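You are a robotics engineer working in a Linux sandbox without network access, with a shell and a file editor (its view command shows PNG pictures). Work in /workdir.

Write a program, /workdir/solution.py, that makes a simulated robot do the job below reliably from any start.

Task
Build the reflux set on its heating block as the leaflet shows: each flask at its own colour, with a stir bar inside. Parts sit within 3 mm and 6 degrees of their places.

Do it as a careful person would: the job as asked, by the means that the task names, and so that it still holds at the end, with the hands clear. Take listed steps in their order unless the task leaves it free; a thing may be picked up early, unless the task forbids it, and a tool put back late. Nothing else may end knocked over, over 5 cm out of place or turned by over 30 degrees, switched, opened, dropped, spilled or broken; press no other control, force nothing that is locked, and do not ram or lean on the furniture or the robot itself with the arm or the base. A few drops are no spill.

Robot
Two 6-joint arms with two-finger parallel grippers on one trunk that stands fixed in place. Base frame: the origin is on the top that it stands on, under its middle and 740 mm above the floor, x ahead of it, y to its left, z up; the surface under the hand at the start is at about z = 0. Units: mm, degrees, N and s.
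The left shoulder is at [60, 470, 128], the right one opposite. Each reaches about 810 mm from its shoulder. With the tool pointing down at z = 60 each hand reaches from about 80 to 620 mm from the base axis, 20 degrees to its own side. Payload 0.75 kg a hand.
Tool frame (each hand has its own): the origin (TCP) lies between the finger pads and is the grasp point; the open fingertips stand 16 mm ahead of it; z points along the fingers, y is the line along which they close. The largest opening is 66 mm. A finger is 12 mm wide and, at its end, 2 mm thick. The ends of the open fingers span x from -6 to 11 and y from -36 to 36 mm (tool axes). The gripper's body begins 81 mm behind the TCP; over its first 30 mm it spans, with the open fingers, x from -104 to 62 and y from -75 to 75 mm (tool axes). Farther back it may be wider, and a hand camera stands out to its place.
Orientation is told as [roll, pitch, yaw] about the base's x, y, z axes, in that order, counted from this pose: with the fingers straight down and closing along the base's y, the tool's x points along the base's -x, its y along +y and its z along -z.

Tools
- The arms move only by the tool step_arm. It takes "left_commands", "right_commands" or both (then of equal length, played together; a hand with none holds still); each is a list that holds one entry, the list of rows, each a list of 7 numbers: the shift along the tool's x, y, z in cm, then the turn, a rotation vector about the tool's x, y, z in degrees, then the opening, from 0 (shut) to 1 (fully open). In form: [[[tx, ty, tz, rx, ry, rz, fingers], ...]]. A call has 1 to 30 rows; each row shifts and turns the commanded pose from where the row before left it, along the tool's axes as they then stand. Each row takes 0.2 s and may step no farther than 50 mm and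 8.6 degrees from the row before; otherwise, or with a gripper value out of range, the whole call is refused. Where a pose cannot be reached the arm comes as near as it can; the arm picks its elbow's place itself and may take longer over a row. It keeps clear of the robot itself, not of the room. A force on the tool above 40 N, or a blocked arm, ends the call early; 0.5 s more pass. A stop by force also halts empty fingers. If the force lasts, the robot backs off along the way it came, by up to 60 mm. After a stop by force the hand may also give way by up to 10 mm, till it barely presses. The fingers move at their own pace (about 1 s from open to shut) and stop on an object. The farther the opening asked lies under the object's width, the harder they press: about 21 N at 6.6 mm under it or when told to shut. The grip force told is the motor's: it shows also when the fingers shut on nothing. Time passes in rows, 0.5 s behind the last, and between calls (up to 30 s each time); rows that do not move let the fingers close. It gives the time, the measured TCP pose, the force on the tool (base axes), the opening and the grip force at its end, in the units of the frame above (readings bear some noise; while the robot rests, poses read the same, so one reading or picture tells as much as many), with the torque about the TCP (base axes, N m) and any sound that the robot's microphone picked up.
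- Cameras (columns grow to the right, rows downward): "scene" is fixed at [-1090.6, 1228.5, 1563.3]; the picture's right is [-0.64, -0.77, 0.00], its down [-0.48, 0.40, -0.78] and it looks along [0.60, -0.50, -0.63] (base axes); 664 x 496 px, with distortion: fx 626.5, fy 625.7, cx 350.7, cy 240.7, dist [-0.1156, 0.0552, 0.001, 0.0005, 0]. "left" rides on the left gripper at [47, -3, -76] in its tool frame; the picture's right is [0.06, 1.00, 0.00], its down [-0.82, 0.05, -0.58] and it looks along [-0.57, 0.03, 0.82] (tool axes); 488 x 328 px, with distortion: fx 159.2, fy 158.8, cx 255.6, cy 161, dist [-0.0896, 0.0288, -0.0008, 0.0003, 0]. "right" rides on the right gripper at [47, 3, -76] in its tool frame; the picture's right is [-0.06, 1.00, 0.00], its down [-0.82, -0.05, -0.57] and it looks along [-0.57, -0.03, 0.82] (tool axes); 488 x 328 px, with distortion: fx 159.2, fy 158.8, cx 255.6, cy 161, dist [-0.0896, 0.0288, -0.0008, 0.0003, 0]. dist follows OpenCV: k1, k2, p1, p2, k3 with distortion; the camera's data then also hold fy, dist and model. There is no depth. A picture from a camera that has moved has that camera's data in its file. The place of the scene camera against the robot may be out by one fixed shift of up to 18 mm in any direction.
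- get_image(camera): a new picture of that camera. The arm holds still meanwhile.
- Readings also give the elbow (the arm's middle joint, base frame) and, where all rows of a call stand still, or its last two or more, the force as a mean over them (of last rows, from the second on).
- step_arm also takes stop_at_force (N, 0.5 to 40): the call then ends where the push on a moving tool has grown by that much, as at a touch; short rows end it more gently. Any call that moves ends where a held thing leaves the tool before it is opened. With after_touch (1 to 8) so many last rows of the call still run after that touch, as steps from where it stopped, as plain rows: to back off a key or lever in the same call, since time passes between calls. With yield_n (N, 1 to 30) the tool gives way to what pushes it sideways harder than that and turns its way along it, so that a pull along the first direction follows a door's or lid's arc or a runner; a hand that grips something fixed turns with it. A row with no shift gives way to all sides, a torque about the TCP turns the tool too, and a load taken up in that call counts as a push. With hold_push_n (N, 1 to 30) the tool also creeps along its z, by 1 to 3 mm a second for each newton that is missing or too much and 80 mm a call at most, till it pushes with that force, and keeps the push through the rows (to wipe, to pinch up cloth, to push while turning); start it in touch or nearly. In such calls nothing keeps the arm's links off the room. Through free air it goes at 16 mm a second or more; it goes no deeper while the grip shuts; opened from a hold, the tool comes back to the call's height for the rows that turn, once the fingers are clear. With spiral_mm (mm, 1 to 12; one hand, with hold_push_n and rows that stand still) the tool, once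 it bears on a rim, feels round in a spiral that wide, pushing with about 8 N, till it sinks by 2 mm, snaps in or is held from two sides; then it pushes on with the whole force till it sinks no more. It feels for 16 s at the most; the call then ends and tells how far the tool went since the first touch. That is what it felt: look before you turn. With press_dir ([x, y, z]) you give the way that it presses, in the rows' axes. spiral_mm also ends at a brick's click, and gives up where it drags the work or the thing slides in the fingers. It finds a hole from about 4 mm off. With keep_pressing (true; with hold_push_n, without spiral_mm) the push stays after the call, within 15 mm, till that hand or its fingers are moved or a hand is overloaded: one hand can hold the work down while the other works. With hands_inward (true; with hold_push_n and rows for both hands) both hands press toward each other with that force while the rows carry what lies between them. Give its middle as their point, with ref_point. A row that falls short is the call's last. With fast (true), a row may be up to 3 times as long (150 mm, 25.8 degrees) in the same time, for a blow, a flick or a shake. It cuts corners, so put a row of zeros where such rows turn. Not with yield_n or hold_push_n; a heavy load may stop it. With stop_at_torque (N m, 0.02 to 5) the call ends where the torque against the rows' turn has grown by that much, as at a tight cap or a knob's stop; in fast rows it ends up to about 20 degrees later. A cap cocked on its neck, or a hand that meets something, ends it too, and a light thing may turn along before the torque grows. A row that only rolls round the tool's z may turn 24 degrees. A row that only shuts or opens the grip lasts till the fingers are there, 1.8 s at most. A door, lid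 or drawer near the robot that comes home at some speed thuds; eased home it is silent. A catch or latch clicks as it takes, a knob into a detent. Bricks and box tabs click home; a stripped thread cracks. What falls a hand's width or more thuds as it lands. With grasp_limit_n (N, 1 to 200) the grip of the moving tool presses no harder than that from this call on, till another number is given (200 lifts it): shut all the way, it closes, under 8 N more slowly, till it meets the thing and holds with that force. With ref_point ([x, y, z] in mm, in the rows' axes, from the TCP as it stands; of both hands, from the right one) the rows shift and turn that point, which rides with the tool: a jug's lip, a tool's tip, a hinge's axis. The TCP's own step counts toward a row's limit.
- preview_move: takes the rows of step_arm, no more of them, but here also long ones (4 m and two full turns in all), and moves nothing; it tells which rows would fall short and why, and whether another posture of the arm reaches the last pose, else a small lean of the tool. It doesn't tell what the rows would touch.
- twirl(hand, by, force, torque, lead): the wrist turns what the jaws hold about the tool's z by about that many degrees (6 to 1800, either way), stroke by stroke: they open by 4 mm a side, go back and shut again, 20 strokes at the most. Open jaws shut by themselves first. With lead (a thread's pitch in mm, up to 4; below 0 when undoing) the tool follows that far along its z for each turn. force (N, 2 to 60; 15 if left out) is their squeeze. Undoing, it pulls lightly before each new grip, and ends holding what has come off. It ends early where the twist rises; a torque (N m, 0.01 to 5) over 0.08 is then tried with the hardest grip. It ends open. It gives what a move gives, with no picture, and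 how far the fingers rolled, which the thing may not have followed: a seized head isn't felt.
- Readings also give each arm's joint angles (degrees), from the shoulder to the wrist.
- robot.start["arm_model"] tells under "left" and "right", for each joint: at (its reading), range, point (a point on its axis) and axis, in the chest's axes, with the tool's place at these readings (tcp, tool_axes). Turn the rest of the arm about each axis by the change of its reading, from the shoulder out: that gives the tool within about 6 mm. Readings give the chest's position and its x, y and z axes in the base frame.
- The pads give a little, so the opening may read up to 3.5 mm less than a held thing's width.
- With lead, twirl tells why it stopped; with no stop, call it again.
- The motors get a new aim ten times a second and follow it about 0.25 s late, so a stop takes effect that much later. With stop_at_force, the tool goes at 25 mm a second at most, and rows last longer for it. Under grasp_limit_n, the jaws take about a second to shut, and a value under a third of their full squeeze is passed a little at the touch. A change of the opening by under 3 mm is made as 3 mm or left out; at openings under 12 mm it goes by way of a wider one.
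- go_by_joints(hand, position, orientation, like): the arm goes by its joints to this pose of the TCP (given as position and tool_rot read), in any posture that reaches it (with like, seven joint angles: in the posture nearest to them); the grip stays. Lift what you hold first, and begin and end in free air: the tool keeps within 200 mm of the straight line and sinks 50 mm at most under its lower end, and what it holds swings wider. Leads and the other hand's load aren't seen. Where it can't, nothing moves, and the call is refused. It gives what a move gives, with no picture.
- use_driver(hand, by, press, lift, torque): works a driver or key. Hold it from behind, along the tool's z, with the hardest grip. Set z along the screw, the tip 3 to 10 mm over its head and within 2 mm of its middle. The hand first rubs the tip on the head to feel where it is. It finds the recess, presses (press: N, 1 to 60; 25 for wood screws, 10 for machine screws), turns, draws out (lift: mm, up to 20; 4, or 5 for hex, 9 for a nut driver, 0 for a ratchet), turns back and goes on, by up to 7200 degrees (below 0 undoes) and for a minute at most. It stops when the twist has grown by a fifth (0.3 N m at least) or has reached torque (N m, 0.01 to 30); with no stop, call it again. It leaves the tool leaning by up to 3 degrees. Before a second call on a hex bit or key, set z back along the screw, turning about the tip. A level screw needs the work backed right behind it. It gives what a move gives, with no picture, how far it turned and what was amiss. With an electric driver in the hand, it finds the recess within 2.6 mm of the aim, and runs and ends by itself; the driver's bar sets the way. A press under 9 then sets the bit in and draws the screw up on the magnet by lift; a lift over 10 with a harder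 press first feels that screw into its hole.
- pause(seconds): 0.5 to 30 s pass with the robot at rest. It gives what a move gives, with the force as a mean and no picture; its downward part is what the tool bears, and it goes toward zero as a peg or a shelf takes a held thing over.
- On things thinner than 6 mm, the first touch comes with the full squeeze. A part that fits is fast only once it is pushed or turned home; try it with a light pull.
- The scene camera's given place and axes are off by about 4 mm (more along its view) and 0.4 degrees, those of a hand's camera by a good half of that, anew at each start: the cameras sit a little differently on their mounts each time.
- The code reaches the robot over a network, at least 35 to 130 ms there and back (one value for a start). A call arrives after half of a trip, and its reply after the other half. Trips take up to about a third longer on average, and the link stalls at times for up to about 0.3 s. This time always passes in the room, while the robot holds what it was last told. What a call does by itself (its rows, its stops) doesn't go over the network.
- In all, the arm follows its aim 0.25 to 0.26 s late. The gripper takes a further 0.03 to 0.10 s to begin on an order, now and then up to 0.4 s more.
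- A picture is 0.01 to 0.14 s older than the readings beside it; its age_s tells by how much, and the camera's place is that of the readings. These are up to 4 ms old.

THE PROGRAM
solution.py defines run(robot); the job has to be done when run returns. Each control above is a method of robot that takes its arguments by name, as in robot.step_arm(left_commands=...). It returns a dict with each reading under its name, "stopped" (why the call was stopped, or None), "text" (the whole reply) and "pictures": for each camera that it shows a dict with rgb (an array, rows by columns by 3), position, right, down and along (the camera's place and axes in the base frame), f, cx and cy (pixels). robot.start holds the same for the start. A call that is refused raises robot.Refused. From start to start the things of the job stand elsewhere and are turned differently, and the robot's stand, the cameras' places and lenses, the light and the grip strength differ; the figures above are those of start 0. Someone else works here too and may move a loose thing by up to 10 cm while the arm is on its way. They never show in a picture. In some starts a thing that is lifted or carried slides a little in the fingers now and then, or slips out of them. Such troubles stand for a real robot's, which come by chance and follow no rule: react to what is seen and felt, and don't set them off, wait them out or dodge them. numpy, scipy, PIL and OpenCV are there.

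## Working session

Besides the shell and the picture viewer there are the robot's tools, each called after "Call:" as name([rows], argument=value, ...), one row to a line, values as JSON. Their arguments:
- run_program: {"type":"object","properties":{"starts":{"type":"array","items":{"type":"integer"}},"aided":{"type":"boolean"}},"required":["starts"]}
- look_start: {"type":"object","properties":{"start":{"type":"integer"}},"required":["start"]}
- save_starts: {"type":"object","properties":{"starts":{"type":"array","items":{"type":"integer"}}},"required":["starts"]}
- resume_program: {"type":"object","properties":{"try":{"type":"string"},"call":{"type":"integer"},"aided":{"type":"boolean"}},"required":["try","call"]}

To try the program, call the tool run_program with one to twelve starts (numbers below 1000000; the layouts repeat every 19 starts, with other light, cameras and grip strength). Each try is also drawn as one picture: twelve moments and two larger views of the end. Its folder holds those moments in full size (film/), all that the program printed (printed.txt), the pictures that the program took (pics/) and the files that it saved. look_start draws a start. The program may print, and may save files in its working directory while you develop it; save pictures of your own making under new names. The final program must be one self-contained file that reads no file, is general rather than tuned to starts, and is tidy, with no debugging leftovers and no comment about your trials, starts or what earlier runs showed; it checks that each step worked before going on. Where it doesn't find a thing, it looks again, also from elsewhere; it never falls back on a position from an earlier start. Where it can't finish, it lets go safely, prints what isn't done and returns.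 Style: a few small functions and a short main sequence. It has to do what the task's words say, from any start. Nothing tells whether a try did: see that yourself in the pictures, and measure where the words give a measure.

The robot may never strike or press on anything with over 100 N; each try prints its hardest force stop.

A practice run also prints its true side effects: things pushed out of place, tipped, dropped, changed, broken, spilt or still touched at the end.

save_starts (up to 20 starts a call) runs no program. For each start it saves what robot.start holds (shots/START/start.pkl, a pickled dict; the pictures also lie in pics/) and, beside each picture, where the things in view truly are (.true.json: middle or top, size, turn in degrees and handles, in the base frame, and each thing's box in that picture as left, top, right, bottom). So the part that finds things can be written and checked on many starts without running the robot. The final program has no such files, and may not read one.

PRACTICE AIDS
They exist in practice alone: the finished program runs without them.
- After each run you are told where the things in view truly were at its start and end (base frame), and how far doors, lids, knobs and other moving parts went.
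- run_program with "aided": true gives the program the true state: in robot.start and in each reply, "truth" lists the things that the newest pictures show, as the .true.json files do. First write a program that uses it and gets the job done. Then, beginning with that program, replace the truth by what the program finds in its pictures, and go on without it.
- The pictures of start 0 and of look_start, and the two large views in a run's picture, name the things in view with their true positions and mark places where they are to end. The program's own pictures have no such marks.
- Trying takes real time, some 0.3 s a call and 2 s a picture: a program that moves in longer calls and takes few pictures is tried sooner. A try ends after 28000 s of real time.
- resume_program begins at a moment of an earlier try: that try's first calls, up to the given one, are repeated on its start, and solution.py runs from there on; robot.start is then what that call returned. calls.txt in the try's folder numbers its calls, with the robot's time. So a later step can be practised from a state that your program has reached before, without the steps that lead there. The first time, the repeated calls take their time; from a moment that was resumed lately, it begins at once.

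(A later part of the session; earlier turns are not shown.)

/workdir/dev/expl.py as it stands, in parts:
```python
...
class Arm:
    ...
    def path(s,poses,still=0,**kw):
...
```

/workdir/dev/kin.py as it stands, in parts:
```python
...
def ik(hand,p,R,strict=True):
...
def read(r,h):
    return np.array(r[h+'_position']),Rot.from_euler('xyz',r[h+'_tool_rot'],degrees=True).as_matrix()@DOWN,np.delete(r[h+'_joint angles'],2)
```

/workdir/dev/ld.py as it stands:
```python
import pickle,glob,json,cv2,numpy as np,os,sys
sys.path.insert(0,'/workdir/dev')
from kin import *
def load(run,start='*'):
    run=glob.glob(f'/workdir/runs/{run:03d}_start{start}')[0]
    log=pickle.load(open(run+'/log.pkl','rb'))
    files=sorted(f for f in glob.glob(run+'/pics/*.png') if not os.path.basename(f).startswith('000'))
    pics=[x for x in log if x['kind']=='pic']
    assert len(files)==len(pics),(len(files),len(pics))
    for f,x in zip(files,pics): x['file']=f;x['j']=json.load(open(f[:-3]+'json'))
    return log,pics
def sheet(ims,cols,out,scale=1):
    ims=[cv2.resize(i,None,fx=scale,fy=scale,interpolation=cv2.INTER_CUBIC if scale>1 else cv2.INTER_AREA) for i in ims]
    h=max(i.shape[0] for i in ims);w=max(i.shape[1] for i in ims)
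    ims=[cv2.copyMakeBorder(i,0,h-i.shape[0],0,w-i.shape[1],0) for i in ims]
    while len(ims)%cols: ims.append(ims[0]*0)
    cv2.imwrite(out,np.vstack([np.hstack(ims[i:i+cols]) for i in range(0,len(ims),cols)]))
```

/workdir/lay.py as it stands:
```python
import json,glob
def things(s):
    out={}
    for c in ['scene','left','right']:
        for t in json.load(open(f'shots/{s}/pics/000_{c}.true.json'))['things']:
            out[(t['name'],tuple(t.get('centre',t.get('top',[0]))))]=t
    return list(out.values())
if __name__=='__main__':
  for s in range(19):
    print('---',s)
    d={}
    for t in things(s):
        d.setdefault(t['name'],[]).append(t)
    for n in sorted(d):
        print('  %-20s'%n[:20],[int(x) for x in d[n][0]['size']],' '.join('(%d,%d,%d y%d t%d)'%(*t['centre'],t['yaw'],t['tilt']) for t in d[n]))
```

```bash
cd /workdir; python3 lay.py; cat dev/blocks.json; python3 -c "
import pickle,sys
sys.path.insert(0,'dev')
D,p=pickle.load(open('dev/fitall.pkl','rb'));print(D)"; head -c 1500 shots/3/pics/000_left.true.json
```

```text
--- 0
  air condenser        [28, 28, 120] (388,-200,70 y-96 t0) (382,-255,70 y-96 t0) (376,-309,70 y-96 t0)
  blue-banded flask    [42, 42, 68] (285,516,34 y126 t0)
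  condenser stand      [177, 56, 30] (382,-255,15 y-96 t0)
  dial thermometer     [28, 28, 61] (367,-86,9 y-94 t77)
  green-banded flask   [42, 42, 68] (381,147,34 y-126 t0)
  guard tube           [22, 22, 68] (266,-178,34 y-111 t0) (400,67,34 y143 t0) (281,-356,34 y161 t0)
  guard tube stand     [188, 56, 34] (218,-240,17 y-90 t0)
  red-banded flask     [42, 42, 68] (363,362,34 y108 t0)
  reflux leaflet       [420, 193, 265] (568,124,133 y-86 t0)
  short stir bar       [8, 8, 25] (231,376,4 y-156 t90) (312,271,4 y-27 t90)
  stir bar stand       [132, 56, 14] (123,216,7 y-116 t0)
--- 1
  air condenser        [28, 28, 120] (284,-149,70 y-86 t0) (288,-204,70 y-86 t0) (291,-259,70 y-86 t0)
  blue-banded flask    [42, 42, 68] (251,366,34 y98 t0)
  condenser stand      [177, 56, 30] (288,-204,15 y-86 t0)
  dial thermometer     [28, 28, 61] (387,-105,8 y-156 t77)
  green-banded flask   [42, 42, 68] (395,138,34 y-158 t0)
  guard tube           [22, 22, 68] (72,-187,34 y175 t0) (320,-355,34 y-111 t0)
  guard tube stand     [188, 56, 34] (168,-240,17 y-90 t0)
  red-banded flask     [42, 42, 68] (291,271,34 y-98 t0)
  reflux leaflet       [420, 193, 265] (557,55,133 y-90 t0)
  short stir bar       [8, 8, 25] (309,381,4 y142 t90) (12,222,4 y-33 t90) (225,216,4 y-98 t90)
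  stir bar stand       [132, 56, 14] (158,300,7 y-90 t0)
--- 2
  air condenser        [28, 28, 120] (469,-59,70 y-111 t0) (449,-110,70 y-111 t0) (429,-161,70 y-111 t0)
  blue-banded flask    [42, 42, 68] (438,425,34 y-60 t0)
  condenser stand      [177, 56, 30] (449,-110,15 y-111 t0)
  dial thermometer     [28, 28, 61] (381,-88,9 y1 t77)
  green-banded flask   [42, 42, 68] (473,175,34 y73 t0)
  guard tube           [22, 22, 68] (212,-252,34 y-54 t0) (475,91,34 y-42 t0) (241,-144,34 y93 t0)
  guard tube stand     [188, 56, 34] (286,-241,17 y-84 t0)
  red-banded flask     [42, 42, 68] (362,335,34 y-96 t0)
  short stir bar       [8, 8, 25] (258,390,18 y-90 t0) (113,282,4 y-174 t90) (155,121,4 y110 t90)
  stir bar stand       [132, 56, 14] (258,350,7 y-90 t0)
--- 3
  air condenser        [28, 28, 120] (419,-150,70 y-121 t0) (390,-197,70 y-121 t0) (362,-244,70 y-121 t0)
  blue-banded flask    [42, 42, 68] (375,370,34 y-124 t0)
  condenser stand      [177, 56, 30] (390,-197,15 y-121 t0)
  dial thermometer     [28, 28, 61] (198,-103,9 y-85 t77)
  green-banded flask   [42, 42, 68] (372,300,34 y-74 t0)
  guard tube           [22, 22, 68] (352,-327,34 y-28 t0) (240,-306,34 y110 t0) (439,-36,34 y134 t0)
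  guard tube stand     [188, 56, 34] (268,-190,17 y-90 t0)
  red-banded flask     [42, 42, 68] (451,269,34 y-56 t0)
  short stir bar       [8, 8, 25] (137,324,4 y-168 t90) (388,234,4 y-89 t90) (202,231,4 y25 t90)
  stir bar stand       [132, 56, 14] (258,350,7 y-90 t0)
--- 4
  air condenser        [28, 28, 120] (434,-134,70 y-88 t0) (437,-189,70 y-88 t0) (439,-244,70 y-88 t0)
  blue-banded flask    [42, 42, 68] (375,392,34 y144 t0)
  condenser stand      [177, 56, 30] (437,-189,15 y-88 t0)
  dial thermometer     [28, 28, 61] (302,-378,9 y-164 t77)
  green-banded flask   [42, 42, 68] (360,318,34 y-64 t0)
  guard tube           [22, 22, 68] (173,-282,34 y162 t0) (473,-13,34 y149 t0) (265,-65,34 y43 t0)
  guard tube stand     [188, 56, 34] (330,-228,17 y-85 t0)
  red-banded flask     [42, 42, 68] (438,252,34 y-133 t0)
  short stir bar       [8, 8, 25] (273,441,4 y-135 t90) (147,347,4 y174 t90) (295,278,4 y101 t90)
  stir bar stand       [132, 56, 14] (258,350,7 y-90 t0)
--- 5
  air condenser        [28, 28, 120] (445,-66,70 y-95 t0) (441,-121,70 y-95 t0) (437,-176,70 y-95 t0)
  blue-banded flask    [42, 42, 68] (368,488,34 y58 t0)
  condenser stand      [177, 56, 30] (441,-121,15 y-95 t0)
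  dial thermometer     [28, 28, 61] (304,-333,9 y-142 t77)
  green-banded flask   [42, 42, 68] (336,270,34 y151 t1)
  guard tube           [22, 22, 68] (408,95,34 y-105 t0) (172,-232,34 y-164 t0) (224,-69,34 y-115 t0)
  guard tube stand     [188, 56, 34] (326,-193,17 y-102 t0)
  red-banded flask     [42, 42, 68] (412,257,34 y36 t0)
  short stir bar       [8, 8, 25] (118,286,4 y135 t90) (79,265,4 y-114 t90) (67,184,4 y142 t90)
  stir bar stand       [132, 56, 14] (258,350,7 y-90 t0)
--- 6
  air condenser        [28, 28, 120] (318,-169,70 y-94 t0) (314,-224,70 y-94 t0) (310,-279,70 y-94 t0)
  blue-banded flask    [42, 42, 68] (366,293,34 y74 t0)
  condenser stand      [177, 56, 30] (314,-224,15 y-94 t0)
  dial thermometer     [28, 28, 61] (401,-197,9 y147 t77)
  green-banded flask   [42, 42, 68] (290,260,34 y73 t0)
  guard tube           [22, 22, 68] (398,-279,34 y-104 t0) (129,-322,34 y139 t0) (343,-52,34 y150 t0)
  guard tube stand     [188, 56, 34] (218,-240,17 y-90 t0)
  red-banded flask     [42, 42, 68] (325,372,34 y-98 t0)
  reflux leaflet       [420, 193, 265] (529,116,133 y-97 t0)
  short stir bar       [8, 8, 25] (216,366,4 y-21 t90) (117,223,18 y-94 t0) (237,230,4 y-48 t90)
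--- 7
  air condenser        [28, 28, 120] (362,-209,70 y-79 t0) (373,-263,70 y-79 t0) (383,-317,70 y-79 t0)
  blue-banded flask    [42, 42, 68] (231,397,34 y96 t0)
  condenser stand      [177, 56, 30] (373,-263,15 y-79 t0)
  dial thermometer     [28, 28, 61] (484,-175,9 y-89 t77)
  green-banded flask   [42, 42, 68] (414,156,34 y34 t0)
  guard tube           [22, 22, 68] (182,-242,34 y-40 t0) (278,-156,34 y159 t0) (448,-223,34 y163 t0)
  guard tube stand     [188, 56, 34] (268,-290,17 y-90 t0)
  red-banded flask     [42, 42, 68] (402,303,34 y-85 t0)
  reflux leaflet       [420, 193, 265] (617,-29,133 y-90 t0)
  short stir bar       [8, 8, 25] (412,79,4 y-33 t90)
  stir bar stand       [132, 56, 14] (168,214,7 y-72 t0)
--- 8
  air condenser        [28, 28, 120] (258,-169,70 y-78 t0) (270,-223,70 y-78 t0) (281,-277,70 y-78 t0)
  blue-banded flask    [42, 42, 68] (278,342,34 y-85 t0)
  condenser stand      [177, 56, 30] (270,-223,15 y-78 t0)
  dial thermometer     [28, 28, 61] (323,-345,9 y-12 t77)
  green-banded flask   [42, 42, 68] (368,90,34 y-119 t0)
  guard tube           [22, 22, 68] (-38,-134,11 y104 t90) (339,-66,34 y33 t0) (350,-166,34 y2 t0)
  guard tube stand     [188, 56, 34] (54,-200,17 y-76 t0)
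  red-banded flask     [42, 42, 68] (360,284,34 y-63 t0)
  reflux leaflet       [420, 193, 265] (546,1,133 y-86 t0)
  short stir bar       [8, 8, 25] (219,329,4 y-176 t90) (236,215,4 y-123 t90) (75,198,4 y-168 t90)
--- 9
  air condenser        [28, 28, 120] (431,-79,70 y-107 t0) (416,-132,70 y-107 t0) (400,-185,70 y-107 t0)
  blue-banded flask    [42, 42, 68] (440,383,34 y84 t0)
  condenser stand      [177, 56, 30] (416,-132,15 y-107 t0)
  dial thermometer     [28, 28, 61] (238,-390,8 y-91 t77)
  green-banded flask   [42, 42, 68] (360,234,34 y23 t0)
  guard tube           [22, 22, 68] (365,75,34 y107 t0) (178,-376,34 y-61 t0) (146,-140,34 y62 t0)
  guard tube stand     [188, 56, 34] (218,-240,17 y-90 t0)
  red-banded flask     [42, 42, 68] (322,360,34 y18 t0)
  short stir bar       [8, 8, 25] (251,409,4 y-176 t90) (298,294,4 y-56 t90) (301,230,4 y-31 t90)
  stir bar stand       [132, 56, 14] (208,300,7 y-90 t0)
--- 10
  air condenser        [28, 28, 120] (369,-263,70 y-65 t0) (392,-312,70 y-65 t0) (415,-362,70 y-65 t0)
  condenser stand      [177, 56, 30] (392,-312,15 y-65 t0)
  dial thermometer     [28, 28, 61] (98,-115,9 y2 t77)
  green-banded flask   [42, 42, 68] (505,192,34 y-170 t0)
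  guard tube           [22, 22, 68] (410,79,34 y-55 t0) (400,-58,34 y-11 t0) (67,-259,34 y-5 t0)
  guard tube stand     [188, 56, 34] (140,-175,17 y-120 t0)
  red-banded flask     [42, 42, 68] (336,317,34 y175 t0)
  reflux leaflet       [420, 193, 265] (658,-92,133 y-88 t0)
  short stir bar       [8, 8, 25] (184,314,4 y37 t90) (419,125,4 y93 t90)
  stir bar stand       [132, 56, 14] (258,250,7 y-90 t0)
--- 11
  air condenser        [28, 28, 120] (374,-104,70 y-102 t0) (362,-158,70 y-102 t0) (351,-211,70 y-102 t0)
  blue-banded flask    [42, 42, 68] (266,486,34 y-55 t0)
  condenser stand      [177, 56, 30] (362,-158,15 y-102 t0)
  dial thermometer     [28, 28, 61] (454,-215,8 y7 t77)
  green-banded flask   [42, 42, 68] (407,239,34 y91 t0)
  guard tube           [22, 22, 68] (451,43,34 y114 t0) (105,-70,11 y96 t90) (272,-307,34 y-23 t0)
  guard tube stand     [188, 56, 34] (168,-148,17 y-99 t0)
  red-banded flask     [42, 42, 68] (479,283,34 y-118 t0)
  short stir bar       [8, 8, 25] (146,282,4 y-85 t90) (75,272,4 y-16 t90) (186,238,4 y118 t90)
  stir bar stand       [132, 56, 14] (258,350,7 y-90 t0)
--- 12
  air condenser        [28, 28, 120] (393,-112,70 y-94 t0) (389,-167,70 y-94 t0) (385,-222,70 y-94 t0)
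  blue-banded flask    [42, 42, 68] (308,513,34 y-42 t0)
  condenser stand      [177, 56, 30] (389,-167,15 y-94 t0)
  dial thermometer     [28, 28, 61] (212,-291,39 y164 t2)
  green-banded flask   [42, 42, 68] (426,206,34 y-25 t0)
  guard tube           [22, 22, 68] (426,-39,34 y-98 t0) (315,-193,34 y25 t0) (461,-144,34 y-62 t0)
  guard tube stand     [188, 56, 34] (163,-207,17 y-62 t0)
  red-banded flask     [42, 42, 68] (347,339,34 y-96 t0)
  short stir bar       [8, 8, 25] (402,435,4 y117 t90) (114,305,4 y50 t90) (99,207,4 y42 t90)
  stir bar stand       [132, 56, 14] (258,350,7 y-90 t0)
--- 13
  air condenser        [28, 28, 120] (313,-190,70 y-79 t0) (323,-244,70 y-79 t0) (334,-298,70 y-79 t0)
  blue-banded flask    [42, 42, 68] (317,460,34 y88 t0)
  condenser stand      [177, 56, 30] (323,-244,15 y-79 t0)
  dial thermometer     [28, 28, 61] (61,-270,9 y-138 t77)
  green-banded flask   [42, 42, 68] (383,135,34 y-115 t0)
  guard tube           [22, 22, 68] (376,15,11 y88 t90) (335,-90,34 y175 t0) (419,-263,34 y-117 t0)
  guard tube stand     [188, 56, 34] (99,-233,17 y-60 t0)
  red-banded flask     [42, 42, 68] (338,257,34 y3 t0)
  short stir bar       [8, 8, 25] (381,318,4 y-4 t90) (304,297,4 y-100 t90) (150,152,4 y162 t90)
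  stir bar stand       [132, 56, 14] (208,300,7 y-90 t0)
--- 14
  air condenser        [28, 28, 120] (310,-179,70 y-94 t0) (307,-234,70 y-94 t0) (303,-289,70 y-94 t0)
  blue-banded flask    [42, 42, 68] (426,466,34 y127 t0)
  condenser stand      [177, 56, 30] (307,-234,15 y-94 t0)
  dial thermometer     [28, 28, 61] (411,-219,9 y171 t77)
  green-banded flask   [42, 42, 68] (363,217,34 y-1 t0)
  guard tube           [22, 22, 68] (403,-265,34 y-91 t0) (112,-322,34 y-94 t0) (387,3,34 y54 t0)
  guard tube stand     [188, 56, 34] (170,-249,17 y-105 t0)
  red-banded flask     [42, 42, 68] (375,335,34 y1 t0)
  reflux leaflet       [420, 193, 265] (571,16,133 y-89 t0)
  short stir bar       [8, 8, 25] (305,288,4 y-176 t90) (364,288,4 y63 t90) (384,155,4 y-159 t90)
--- 15
  air condenser        [28, 28, 120] (344,-172,70 y-94 t0) (340,-227,70 y-94 t0) (336,-282,70 y-94 t0)
  blue-banded flask    [42, 42, 68] (374,402,34 y-171 t0)
  condenser stand      [177, 56, 30] (340,-227,15 y-94 t0)
  dial thermometer     [28, 28, 61] (141,-268,9 y-18 t77)
  green-banded flask   [42, 42, 68] (385,82,34 y94 t0)
  guard tube           [22, 22, 68] (272,-174,34 y130 t0) (268,-221,11 y-90 t91) (353,-86,34 y16 t0)
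  guard tube stand     [188, 56, 34] (218,-240,17 y-90 t0)
  red-banded flask     [42, 42, 68] (349,300,34 y-126 t0)
  reflux leaflet       [420, 193, 265] (542,118,133 y-87 t0)
  short stir bar       [8, 8, 25] (291,237,4 y-43 t90) (138,110,4 y-70 t90)
  stir bar stand       [132, 56, 14] (198,335,7 y-63 t0)
--- 16
  air condenser        [28, 28, 120] (453,-74,70 y-93 t0) (450,-129,70 y-93 t0) (448,-184,70 y-93 t0)
  blue-banded flask    [42, 42, 68] (325,461,34 y-156 t0)
  condenser stand      [177, 56, 30] (450,-129,15 y-93 t0)
  dial thermometer     [28, 28, 61] (38,-270,9 y88 t77)
  green-banded flask   [42, 42, 68] (439,179,34 y-67 t0)
  guard tube           [22, 22, 68] (281,-188,11 y-130 t90) (413,-323,34 y-65 t0) (453,-290,34 y8 t0)
  guard tube stand     [188, 56, 34] (168,-208,17 y-124 t0)
  red-banded flask     [42, 42, 68] (336,388,34 y-66 t0)
  short stir bar       [8, 8, 25] (121,267,4 y-170 t90) (121,321,4 y47 t90) (275,246,4 y-51 t90)
  stir bar stand       [132, 56, 14] (258,350,7 y-90 t0)
--- 17
  air condenser        [28, 28, 120] (275,-209,70 y-91 t0) (274,-264,70 y-91 t0) (273,-319,70 y-91 t0)
  blue-banded flask    [42, 42, 68] (302,425,34 y88 t0)
  condenser stand      [177, 56, 30] (274,-264,15 y-91 t0)
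  dial thermometer     [28, 28, 61] (331,-75,9 y136 t77)
  green-banded flask   [42, 42, 68] (321,141,34 y164 t0)
  guard tube           [22, 22, 68] (164,-124,28 y131 t45) (287,-70,34 y-42 t0) (282,13,34 y-114 t0)
  red-banded flask     [42, 42, 68] (348,269,34 y63 t0)
  reflux leaflet       [420, 193, 265] (556,14,133 y-91 t0)
  short stir bar       [8, 8, 25] (169,366,18 y-95 t0) (-15,267,4 y157 t90) (136,212,4 y111 t90)
  stir bar stand       [132, 56, 14] (166,326,7 y-95 t0)
--- 18
  air condenser        [28, 28, 120] (339,-197,70 y-69 t0) (359,-249,70 y-69 t0) (378,-300,70 y-69 t0)
  blue-banded flask    [42, 42, 68] (457,424,34 y-32 t0)
  condenser stand      [177, 56, 30] (359,-249,15 y-69 t0)
  dial thermometer     [28, 28, 61] (330,-58,9 y6 t77)
  green-banded flask   [42, 42, 68] (334,235,34 y-48 t0)
  guard tube           [22, 22, 68] (394,120,34 y137 t0) (239,-354,34 y125 t0) (397,-51,34 y33 t0)
  red-banded flask     [42, 42, 68] (426,260,34 y132 t0)
  reflux leaflet       [420, 193, 265] (611,-37,133 y-96 t0)
  short stir bar       [8, 8, 25] (371,323,4 y99 t90) (148,196,4 y-99 t90) (284,265,4 y-46 t90)
  stir bar stand       [132, 56, 14] (208,300,7 y-90 t0)
{"0": [275.0, 68.0, 62.0], "1": [204.0, 73.0, 62.0], "2": [305.0, 114.0, 62.0], "3": [308.0, 102.0, 62.0], "4": [315.0, 90.0, 62.0], "5": [320.0, 100.0, 62.0], "6": [252.0, 56.0, 62.0], "7": [314.0, 17.0, 62.0], "8": [222.0, 72.0, 62.0], "9": [245.0, 79.0, 62.0], "10": [308.0, 19.0, 62.0], "11": [322.0, 103.0, 62.0], "12": [308.0, 97.0, 62.0], "13": [248.0, 47.0, 62.0], "14": [262.0, 75.0, 62.0], "15": [259.0, 75.0, 62.0], "16": [297.0, 129.0, 62.0], "17": [225.0, 62.0, 62.0], "18": [238.0, 61.0, 62.0]}{'h': 62, 'pitch': 68, 'rw': np.float64(21.89), 'x0': np.float64(-37.83), 'x1': np.float64(37.87), 'y0':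 np.float64(-101.5), 'y1': np.float64(108.06), 'lw': np.float64(15.85), 'lx': np.float64(-26.31), 'lf': np.float64(-38.59), 'lz': np.float64(46.58), 'ye': np.float64(-137.18), 'h2': np.float64(57.99), 'hb': np.float64(32.3), 'bx0': np.float64(-59.84), 'bx1': np.float64(60.07), 'by0': np.float64(-146.98), 'by1': np.float64(123.0), 'hy': -118, 'hx': 0, 'hr': 2.8}
{"time_s": 0.0, "things": [{"name": "red-banded flask", "centre": [451.0, 269.0, 34.0], "size": [42.0, 42.0, 68.0], "yaw": -56.0, "tilt": 0, "foot_top_z": [0.0, 68.0], "box": [298, 150, 317, 180]}, {"name": "short stir bar", "centre": [137.0, 324.0, 4.0], "size": [8.0, 8.0, 25.0], "yaw": -168.0, "tilt": 90, "foot_top_z": [-2.0, 10.0]}, {"name": "air condenser", "centre": [419.0, -150.0, 70.0], "size": [28.0, 28.0, 120.0], "yaw": -121.0, "tilt": 0, "foot_top_z": [10.0, 130.0], "box": [63, 133, 115, 156]}, {"name": "guard tube", "centre": [352.0, -327.0, 34.0], "size": [22.0, 22.0, 68.0], "yaw": -28.0, "tilt": 0, "foot_top_z": [0.0, 68.0], "box": [-51, 81, 13, 104]}, {"name": "blue-banded flask", "centre": [375.0, 370.0, 34.0], "size": [42.0, 42.0, 68.0], "yaw": -124.0, "tilt": 0, "foot_top_z": [0.0, 68.0], "box": [351, 120, 387, 150]}, {"name": "short stir bar", "centre": [388.0, 234.0, 4.0], "size": [8.0, 8.0, 25.0], "yaw": -89.0, "tilt": 90, "foot_top_z": [-2.0, 10.0], "box": [294, 126, 299, 137]}, {"name": "air condenser", "centre": [390.0, -197.0, 70.0], "size": [28.0, 28.0, 120.0], "yaw": -121.0, "tilt": 0, "foot_top_z": [10.0, 130.0], "box": [-18, 114, 87, 152]}, {"name": "guard tube", "centre": [240.0, -306.0, 34.0], "size": [22.0, 22.0, 68.0], "yaw": 110.0, "tilt": 0, "foot_top_z": [0.0, 68.0]}, {"name": "green-banded flask", "centre": [372.0, 300.0, 34.0], "size": [42.0, 42.0, 68.0], "yaw": -74.0, "tilt":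 0, "foot_top_z": [0.0, 68.0], "box": [320, 116, 351, 143]}, {"n
```

View /workdir/start0/pics/000_scene.png

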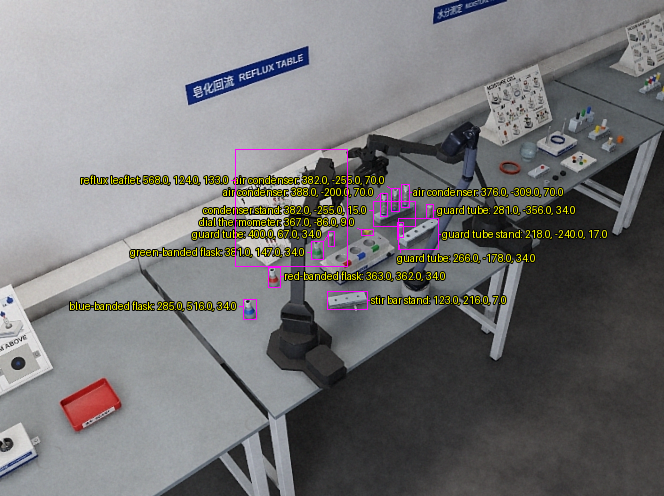

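```bash
cd /workdir; rm -f v/*.png; cat > dev/t.py <<'E'
from ld import *
log,pics=load(7)
sheet([cv2.imread(pics[i]['file'])[::-1,::-1] for i in (8,10,12,14,16,19,21,24,25)],3,'../v/a.png',1.2)
ims=[cv2.imread(f'/workdir/shots/{s}/pics/000_{c}.png')[::-1,::-1] for s in (1,5,15,17) for c in('left','right')]
sheet(ims,4,'../v/b.png',1)
E
cd dev; python3 t.py; cat close.py
```

```text
from expl import *
OFF={'left':np.array([-0.26,0.54,-0.27,2.59,-1.02,0.08]),'right':np.array([0.19,0.41,-0.41,-2.08,1.95,1.57])}
def goto(a,p,R,via=True):
    q=ik(a.h,np.array(p,float),R)
    if q is None: print('no ik',p);return False
    P,RR=fk(a.h,q-OFF[a.h])
    if via: a.joints(P,RR)
    else: a.path([(P,RR)],still=1)
    for i in range(2): a.path([(a.cp+(P-a.p)*1.2,a.cR)],still=2)
    return True
def run(robot):
    log=[];L,Rr=Arm(robot,'left',log),Arm(robot,'right',log)
    # gripper portraits
    goto(Rr,[250,-250,250],orient(90,30,0))
    for g in (1,.3):
      L.g=g
      for spin in (0,90,-90):
        goto(L,[250,130,170],orient(-90,0,spin));goto(Rr,[250,-40,260],orient(85,55,0));Rr.pic()
    L.g=1
    for g in(.45,.3,.12,0):
        L.g=g;L.path([],still=1);L.pic()
    L.g=1
    goto(Rr,[250,-300,250],orient(90,10,0))
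    def views(a,c,az,lst):
        for lean,d,dz in lst:
            R=orient(az,lean,0);p=np.array(c)-d*np.array([np.cos(np.radians(az)),np.sin(np.radians(az)),0])+[0,0,dz]
            if goto(a,p,R,False): a.pic()
    goto(L,[330,420,160],orient(-20,40,0))
    views(L,[375,370,0],-20,[(55,10,45),(55,0,60),(35,0,85),(0,0,95),(-20,0,100)])
    goto(L,[300,350,160],orient(-70,0,0))
    goto(L,[202,231,100],orient(-65,0,0))
    views(L,[202,231,0],-65,[(0,0,30),(20,0,30)])
    goto(L,[202,300,200],orient(-65,0,0))
    goto(Rr,[320,-350,170],orient(30,45,0))
    views(Rr,[352,-327,0],35,[(55,5,45),(55,-10,55),(35,0,80),(0,0,100),(-20,0,100)])
    goto(Rr,[340,-300,190],orient(50,45,0))
    views(Rr,[362,-244,0],50,[(55,30,135),(55,20,100),(35,0,150),(0,0,160)])
    goto(Rr,[200,-130,190],orient(50,20,0))
    goto(Rr,[198,-103,120],orient(0,0,0))
    views(Rr,[198,-103,0],0,[(0,0,60),(10,0,50)])
    goto(Rr,[198,-103,130],orient(0,0,0))
    goto(Rr,[305,-15,110],orient(70,20,0))
    views(Rr,[308,-12,0],70,[(20,0,85),(0,-30,90)])
    pickle.dump(log,open('log.pkl','wb'))
```

View /workdir/v/a.png

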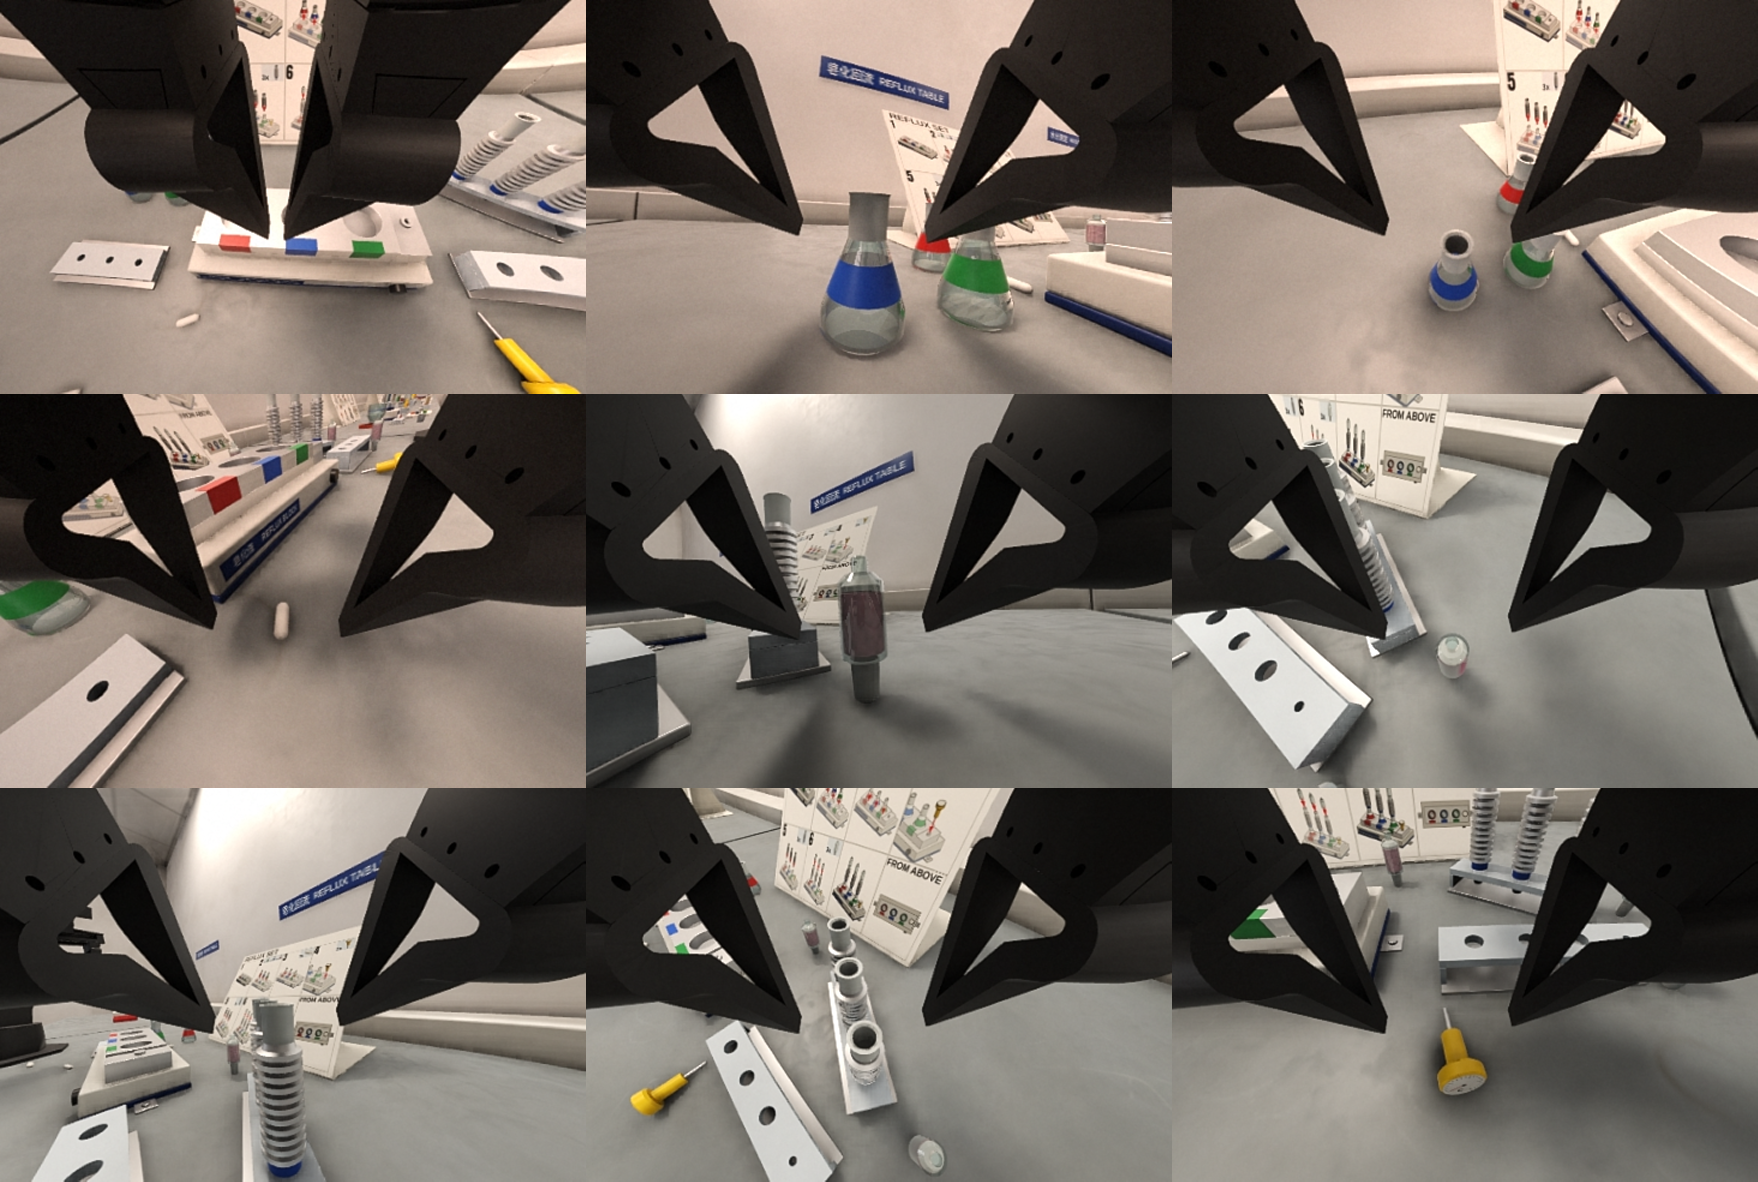

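View /workdir/v/b.png

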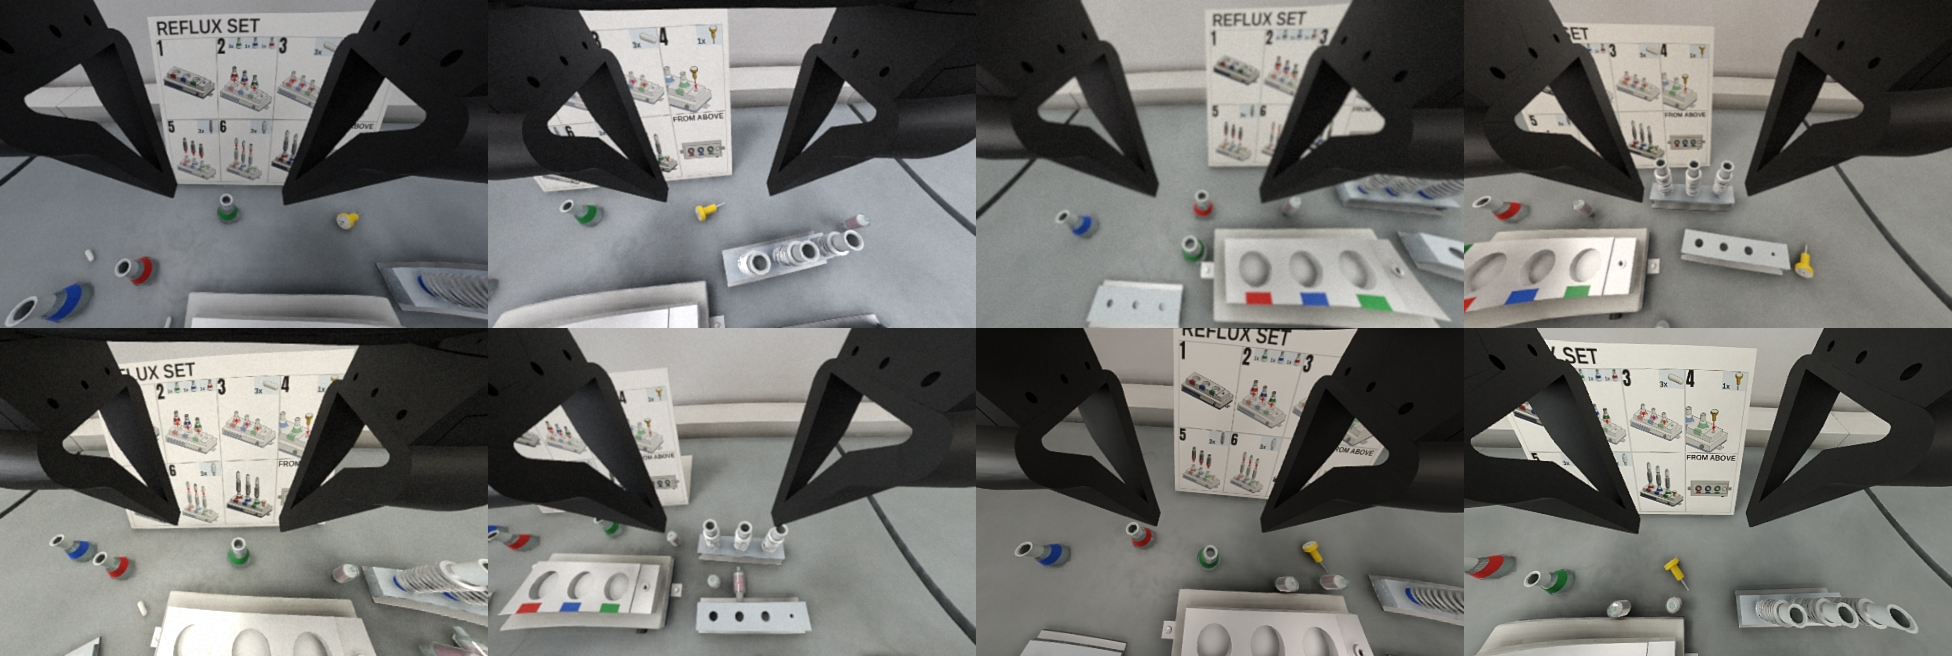

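```bash
cd /workdir/dev; cat fric.py; cat > t.py <<'E'
from ld import *
np.set_printoptions(precision=2,suppress=True,linewidth=170)
log=pickle.load(open(glob.glob('../runs/006*/log.pkl')[0],'rb'))
for x in [x for x in log if x['kind']=='move'][:75]:
    h=x['h'];p,R,q=read(x['r'],h);q=ik(h,p,R);c=ik(h,x['cp'],x['cR'])
    print(x['r']['t'],h[0],x['cp'],p-x['cp'],q-c)
E
python3 t.py; tail -5 ../runs/007*/calls.txt
```

```text
from ld import *
np.set_printoptions(precision=2,suppress=True,linewidth=170)
def grav(h,q):
    p,R,pts,ax=fk(h,q,True)
    m=[(1,0.8,(pts[1]+pts[2])/2),(2,.35,pts[2]*.65+pts[3]*.35),(3,.45,pts[2]*.2+pts[3]*.8),(4,.12,pts[4]+R[:,2]*40),(5,.7,p+R@[-10,0,-95])]
    return np.array([sum(np.cross(c-pts[j],[0,0,-9.81*w])@ax[j] for i,w,c in m if i>=j)/1000 for j in range(6)])
for s in (3,9,12):
    log,pics=load(5,s)
    for h in SIDE:
        M=[x for x in log if x['kind']=='move' and x['h']==h]
        qc=np.array([ik(h,x['cp'],x['cR'],False) for x in M]);qr=np.array([ik(h,*read(x['r'],h)[:2],False) for x in M])
        e=(qr-qc)[1:];d=np.diff(qc,axis=0);g=np.array([grav(h,q) for q in qr[1:]])
        o=[]
        for j in range(6):
            k=np.abs(d[:,j])>3
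            A=np.c_[np.ones(k.sum()),np.sign(d[k,j]),g[k,j]];c=np.linalg.lstsq(A,e[k,j],rcond=None)[0]
            o.append('%5.2f %5.2f %5.2f (%.2f)'%(*c,np.std(e[k,j]-A@c)))
        print(s,h[0],' | '.join(o))
4.4 r [260.    20.01 200.04] [ 2.8  -0.11 -6.14] [-0.17  0.72 -0.15 -0.83  0.19  0.63]
6.1 r [260.01  20.02 200.08] [ 2.59 -0.22 -6.08] [-0.15  0.68 -0.11 -0.87  0.19  0.69]
7.9 r [260.01  20.02 200.08] [ 2.39 -0.32 -6.08] [-0.13  0.65 -0.07 -0.92  0.17  0.74]
9.7 r [260.01  20.02 200.08] [ 2.29 -0.42 -5.98] [-0.12  0.62 -0.05 -0.93  0.18  0.76]
11.4 r [260.01  20.02 200.08] [ 2.09 -0.52 -5.98] [-0.1   0.59 -0.01 -0.97  0.17  0.81]
13.2 r [260.01  20.02 200.08] [ 1.89 -0.52 -5.88] [-0.11  0.55  0.08 -0.71  0.04  0.49]
13.9 r [258.81  19.99 198.14] [ 3.09 -0.29 -3.54] [-0.2   0.44 -0.03 -0.8  -0.14  0.39]
14.7 r [257.61  19.95 196.21] [ 3.29 -0.75 -2.51] [-0.15  0.31 -0.07 -1.49  0.    1.  ]
15.4 r [256.41  19.91 194.28] [ 2.39 -0.31 -0.68] [-0.26  0.18 -0.16 -0.01  0.1  -0.24]
16.2 r [255.2   19.85 192.35] [ 3.1  -1.55 -1.95] [-0.36  0.1   0.2  -0.07 -0.18 -0.39]
16.9 r [253.99  19.78 190.43] [ 2.91 -1.28 -1.13] [-0.23  0.05  0.15 -0.71 -0.21  0.35]
17.7 r [252.77  19.7  188.52] [ 3.03 -1.4   0.68] [-0.26 -0.12  0.11 -0.67 -0.2   0.24]
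18.6 r [251.56  19.62 186.6 ] [ 2.74 -0.92  2.1 ] [-0.18 -0.2   0.04 -0.87 -0.25  0.62]
19.6 r [250.34  19.52 184.7 ] [ 2.76 -1.22  3.1 ] [-0.25 -0.29 -0.1  -0.58  0.09  0.26]
20.4 r [249.12  19.42 182.79] [ 2.58 -1.32  4.01] [-0.27 -0.4  -0.09 -0.36  0.1  -0.08]
21.2 r [247.89  19.31 180.89] [ 3.01 -1.61  4.31] [-0.24 -0.45 -0.09 -0.9   0.11  0.65]
22.0 r [246.66  19.18 179.  ] [ 2.94 -1.58  5.6 ] [-0.34 -0.58 -0.07 -0.2   0.06 -0.11]
22.7 r [245.43  19.05 177.11] [ 2.77 -1.85  4.89] [-0.35 -0.59  0.09 -0.01 -0.07 -0.49]
23.5 r [246.66  19.18 179.  ] [ 1.14 -1.98  2.7 ] [-0.16 -0.5   0.27 -0.25 -0.06  0.05]
24.3 r [247.89  19.31 180.89] [ 1.11 -2.81  0.61] [-0.11 -0.4   0.34 -0.81  0.16  0.24]
25.0 r [249.12  19.42 182.79] [-0.12 -3.02 -1.39] [-0.02 -0.29  0.39 -0.74  0.39  0.37]
25.8 r [250.34  19.52 184.7 ] [-0.94 -2.72 -2.7 ] [ 0.06 -0.21  0.55 -0.57  0.16  0.31]
26.5 r [251.56  19.62 186.6 ] [-2.06 -2.72 -4.5 ] [ 0.21 -0.1   0.61 -0.81  0.27  0.76]
27.3 r [252.77  19.7  188.52] [-2.57 -1.9  -5.02] [ 0.27 -0.02  0.71 -0.59 -0.1   0.37]
28.0 r [253.99  19.78 190.43] [-3.39 -1.98 -5.83] [ 0.28  0.04  0.64 -0.18  0.23  0.07]
28.8 r [255.2   19.85 192.35] [-3.   -1.85 -7.25] [ 0.36  0.19  0.67 -0.96  0.11  0.76]
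29.6 r [256.41  19.91 194.28] [-3.81 -1.91 -8.78] [ 0.37  0.3   0.68 -0.52  0.31  0.15]
30.3 r [257.61  19.95 196.21] [-2.81 -1.85 -8.71] [ 0.2   0.36  0.59 -0.05  0.37  0.08]
31.1 r [258.81  19.99 198.14] [-3.41 -0.69 -8.74] [ 0.32  0.45  0.57 -0.05  0.08 -0.19]
31.8 r [260.01  20.02 200.08] [ -3.71  -1.02 -10.28] [ 0.42  0.53  0.62 -0.68  0.22  0.39]
32.7 r [261.2   20.04 202.02] [ -3.1   -0.24 -10.02] [ 0.38  0.63  0.55 -0.58 -0.01  0.54]
33.5 r [262.39  20.05 203.97] [ -3.69  -0.45 -11.27] [ 0.37  0.69  0.55 -0.23  0.23  0.41]
34.2 r [263.58  20.05 205.91] [ -4.08  -0.65 -12.41] [ 0.38  0.72  0.7  -0.07  0.16 -0.06]
35.0 r [264.77  20.05 207.87] [ -3.27  -0.05 -11.77] [ 0.41  0.81  0.45 -0.7   0.26  0.3 ]
35.7 r [265.95  20.03 209.83] [ -3.85  -0.13 -12.53] [ 0.47  0.81  0.55 -0.72  0.26  0.5 ]
36.6 r [267.12  20.   211.79] [ -3.12  -0.3  -12.59] [ 0.36  0.88  0.37 -0.57  0.58  0.62]
37.3 r [268.3   19.97 213.75] [ -3.5   -0.07 -12.05] [ 0.34  0.82  0.39 -0.09  0.51 -0.2 ]
38.1 r [269.47  19.92 215.72] [ -3.07  -0.22 -12.32] [ 0.46  0.84  0.39 -1.28  0.51  0.87]
38.9 r [270.63  19.87 217.69] [ -3.93  -0.07 -12.79] [ 0.51  0.82  0.5  -0.99  0.42  0.78]
39.6 r [271.8   19.8  219.67] [ -3.6    1.4  -10.47] [ 0.57  0.8   0.4  -1.13 -0.08  1.08]
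40.4 r [272.95  19.73 221.65] [ -3.35   0.47 -11.75] [ 0.41  0.82  0.42 -0.5   0.29  0.28]
41.1 r [274.11  19.64 223.63] [ -2.81  -0.24 -12.63] [ 0.39  0.83  0.43 -0.99  0.5   0.54]
41.9 r [270.63  19.87 217.69] [-1.23  0.83 -5.69] [ 0.14  0.49  0.17  0.11 -0.07 -0.38]
42.6 r [267.12  20.   211.79] [ 2.38 -0.6  -1.79] [-0.16  0.19  0.05 -0.72 -0.15  0.22]
43.4 r [263.58  20.05 205.91] [ 3.82 -1.25  1.09] [-0.41 -0.08  0.08 -0.08 -0.33 -0.33]
44.2 r [260.01  20.02 200.08] [ 2.89 -0.82  4.72] [-0.11 -0.37 -0.14 -1.45 -0.17  1.1 ]
44.9 r [256.41  19.91 194.28] [ 2.69 -1.01  5.62] [-0.18 -0.44 -0.29 -0.96  0.2   0.39]
45.7 r [252.77  19.7  188.52] [ 3.03 -0.8   5.18] [-0.21 -0.4  -0.22 -0.85  0.01  0.38]
46.4 r [249.12  19.42 182.79] [ 3.38 -0.62  5.41] [-0.23 -0.4  -0.22 -0.87 -0.09  0.4 ]
47.2 r [245.43  19.05 177.11] [ 3.77 -1.15  6.09] [-0.37 -0.49 -0.3  -0.44  0.2  -0.23]
47.9 r [249.12  19.42 182.79] [ 0.78 -2.32 -0.29] [ 0.01 -0.21  0.11 -1.38  0.47  0.92]
48.7 r [252.77  19.7  188.52] [-1.87 -1.4  -4.42] [ 0.27  0.12  0.3  -1.01  0.35  0.98]
49.5 r [256.41  19.91 194.28] [-3.51 -1.51 -9.38] [ 0.29  0.42  0.64 -0.1   0.25 -0.02]
50.2 r [260.01  20.02 200.08] [ -4.11  -0.72 -11.88] [ 0.52  0.7   0.61 -1.03  0.24  0.91]
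51.2 r [263.58  20.05 205.91] [ -3.68  -0.05 -12.01] [ 0.42  0.86  0.32 -0.52  0.56  0.12]
52.1 r [267.12  20.   211.79] [ -3.92  -0.4  -12.89] [ 0.43  0.82  0.52 -0.52  0.47 -0.03]
52.9 r [270.63  19.87 217.69] [ -3.63  -0.07 -11.89] [ 0.44  0.7   0.7  -0.62 -0.04  0.48]
53.6 r [274.11  19.64 223.63] [ -3.91  -0.24 -13.23] [ 0.43  0.78  0.67 -0.45  0.28  0.38]
54.4 r [274.11  19.64 223.63] [ -3.71  -0.24 -12.83] [ 0.45  0.76  0.6  -0.79  0.34  0.71]
55.2 r [274.11  19.64 223.63] [ -3.71  -0.24 -12.33] [ 0.45  0.71  0.62 -0.75  0.27  0.68]
55.9 r [274.11  19.64 223.63] [ -3.61  -0.14 -12.03] [ 0.44  0.72  0.55 -0.75  0.33  0.67]
56.7 r [274.11  19.64 223.63] [ -3.71  -0.04 -11.73] [ 0.46  0.72  0.5  -0.8   0.39  0.73]
160 219.4 s get_image
161 220.8 s step_arm
162 222.0 s step_arm
163 223.1 s step_arm
164 223.2 s get_image
```

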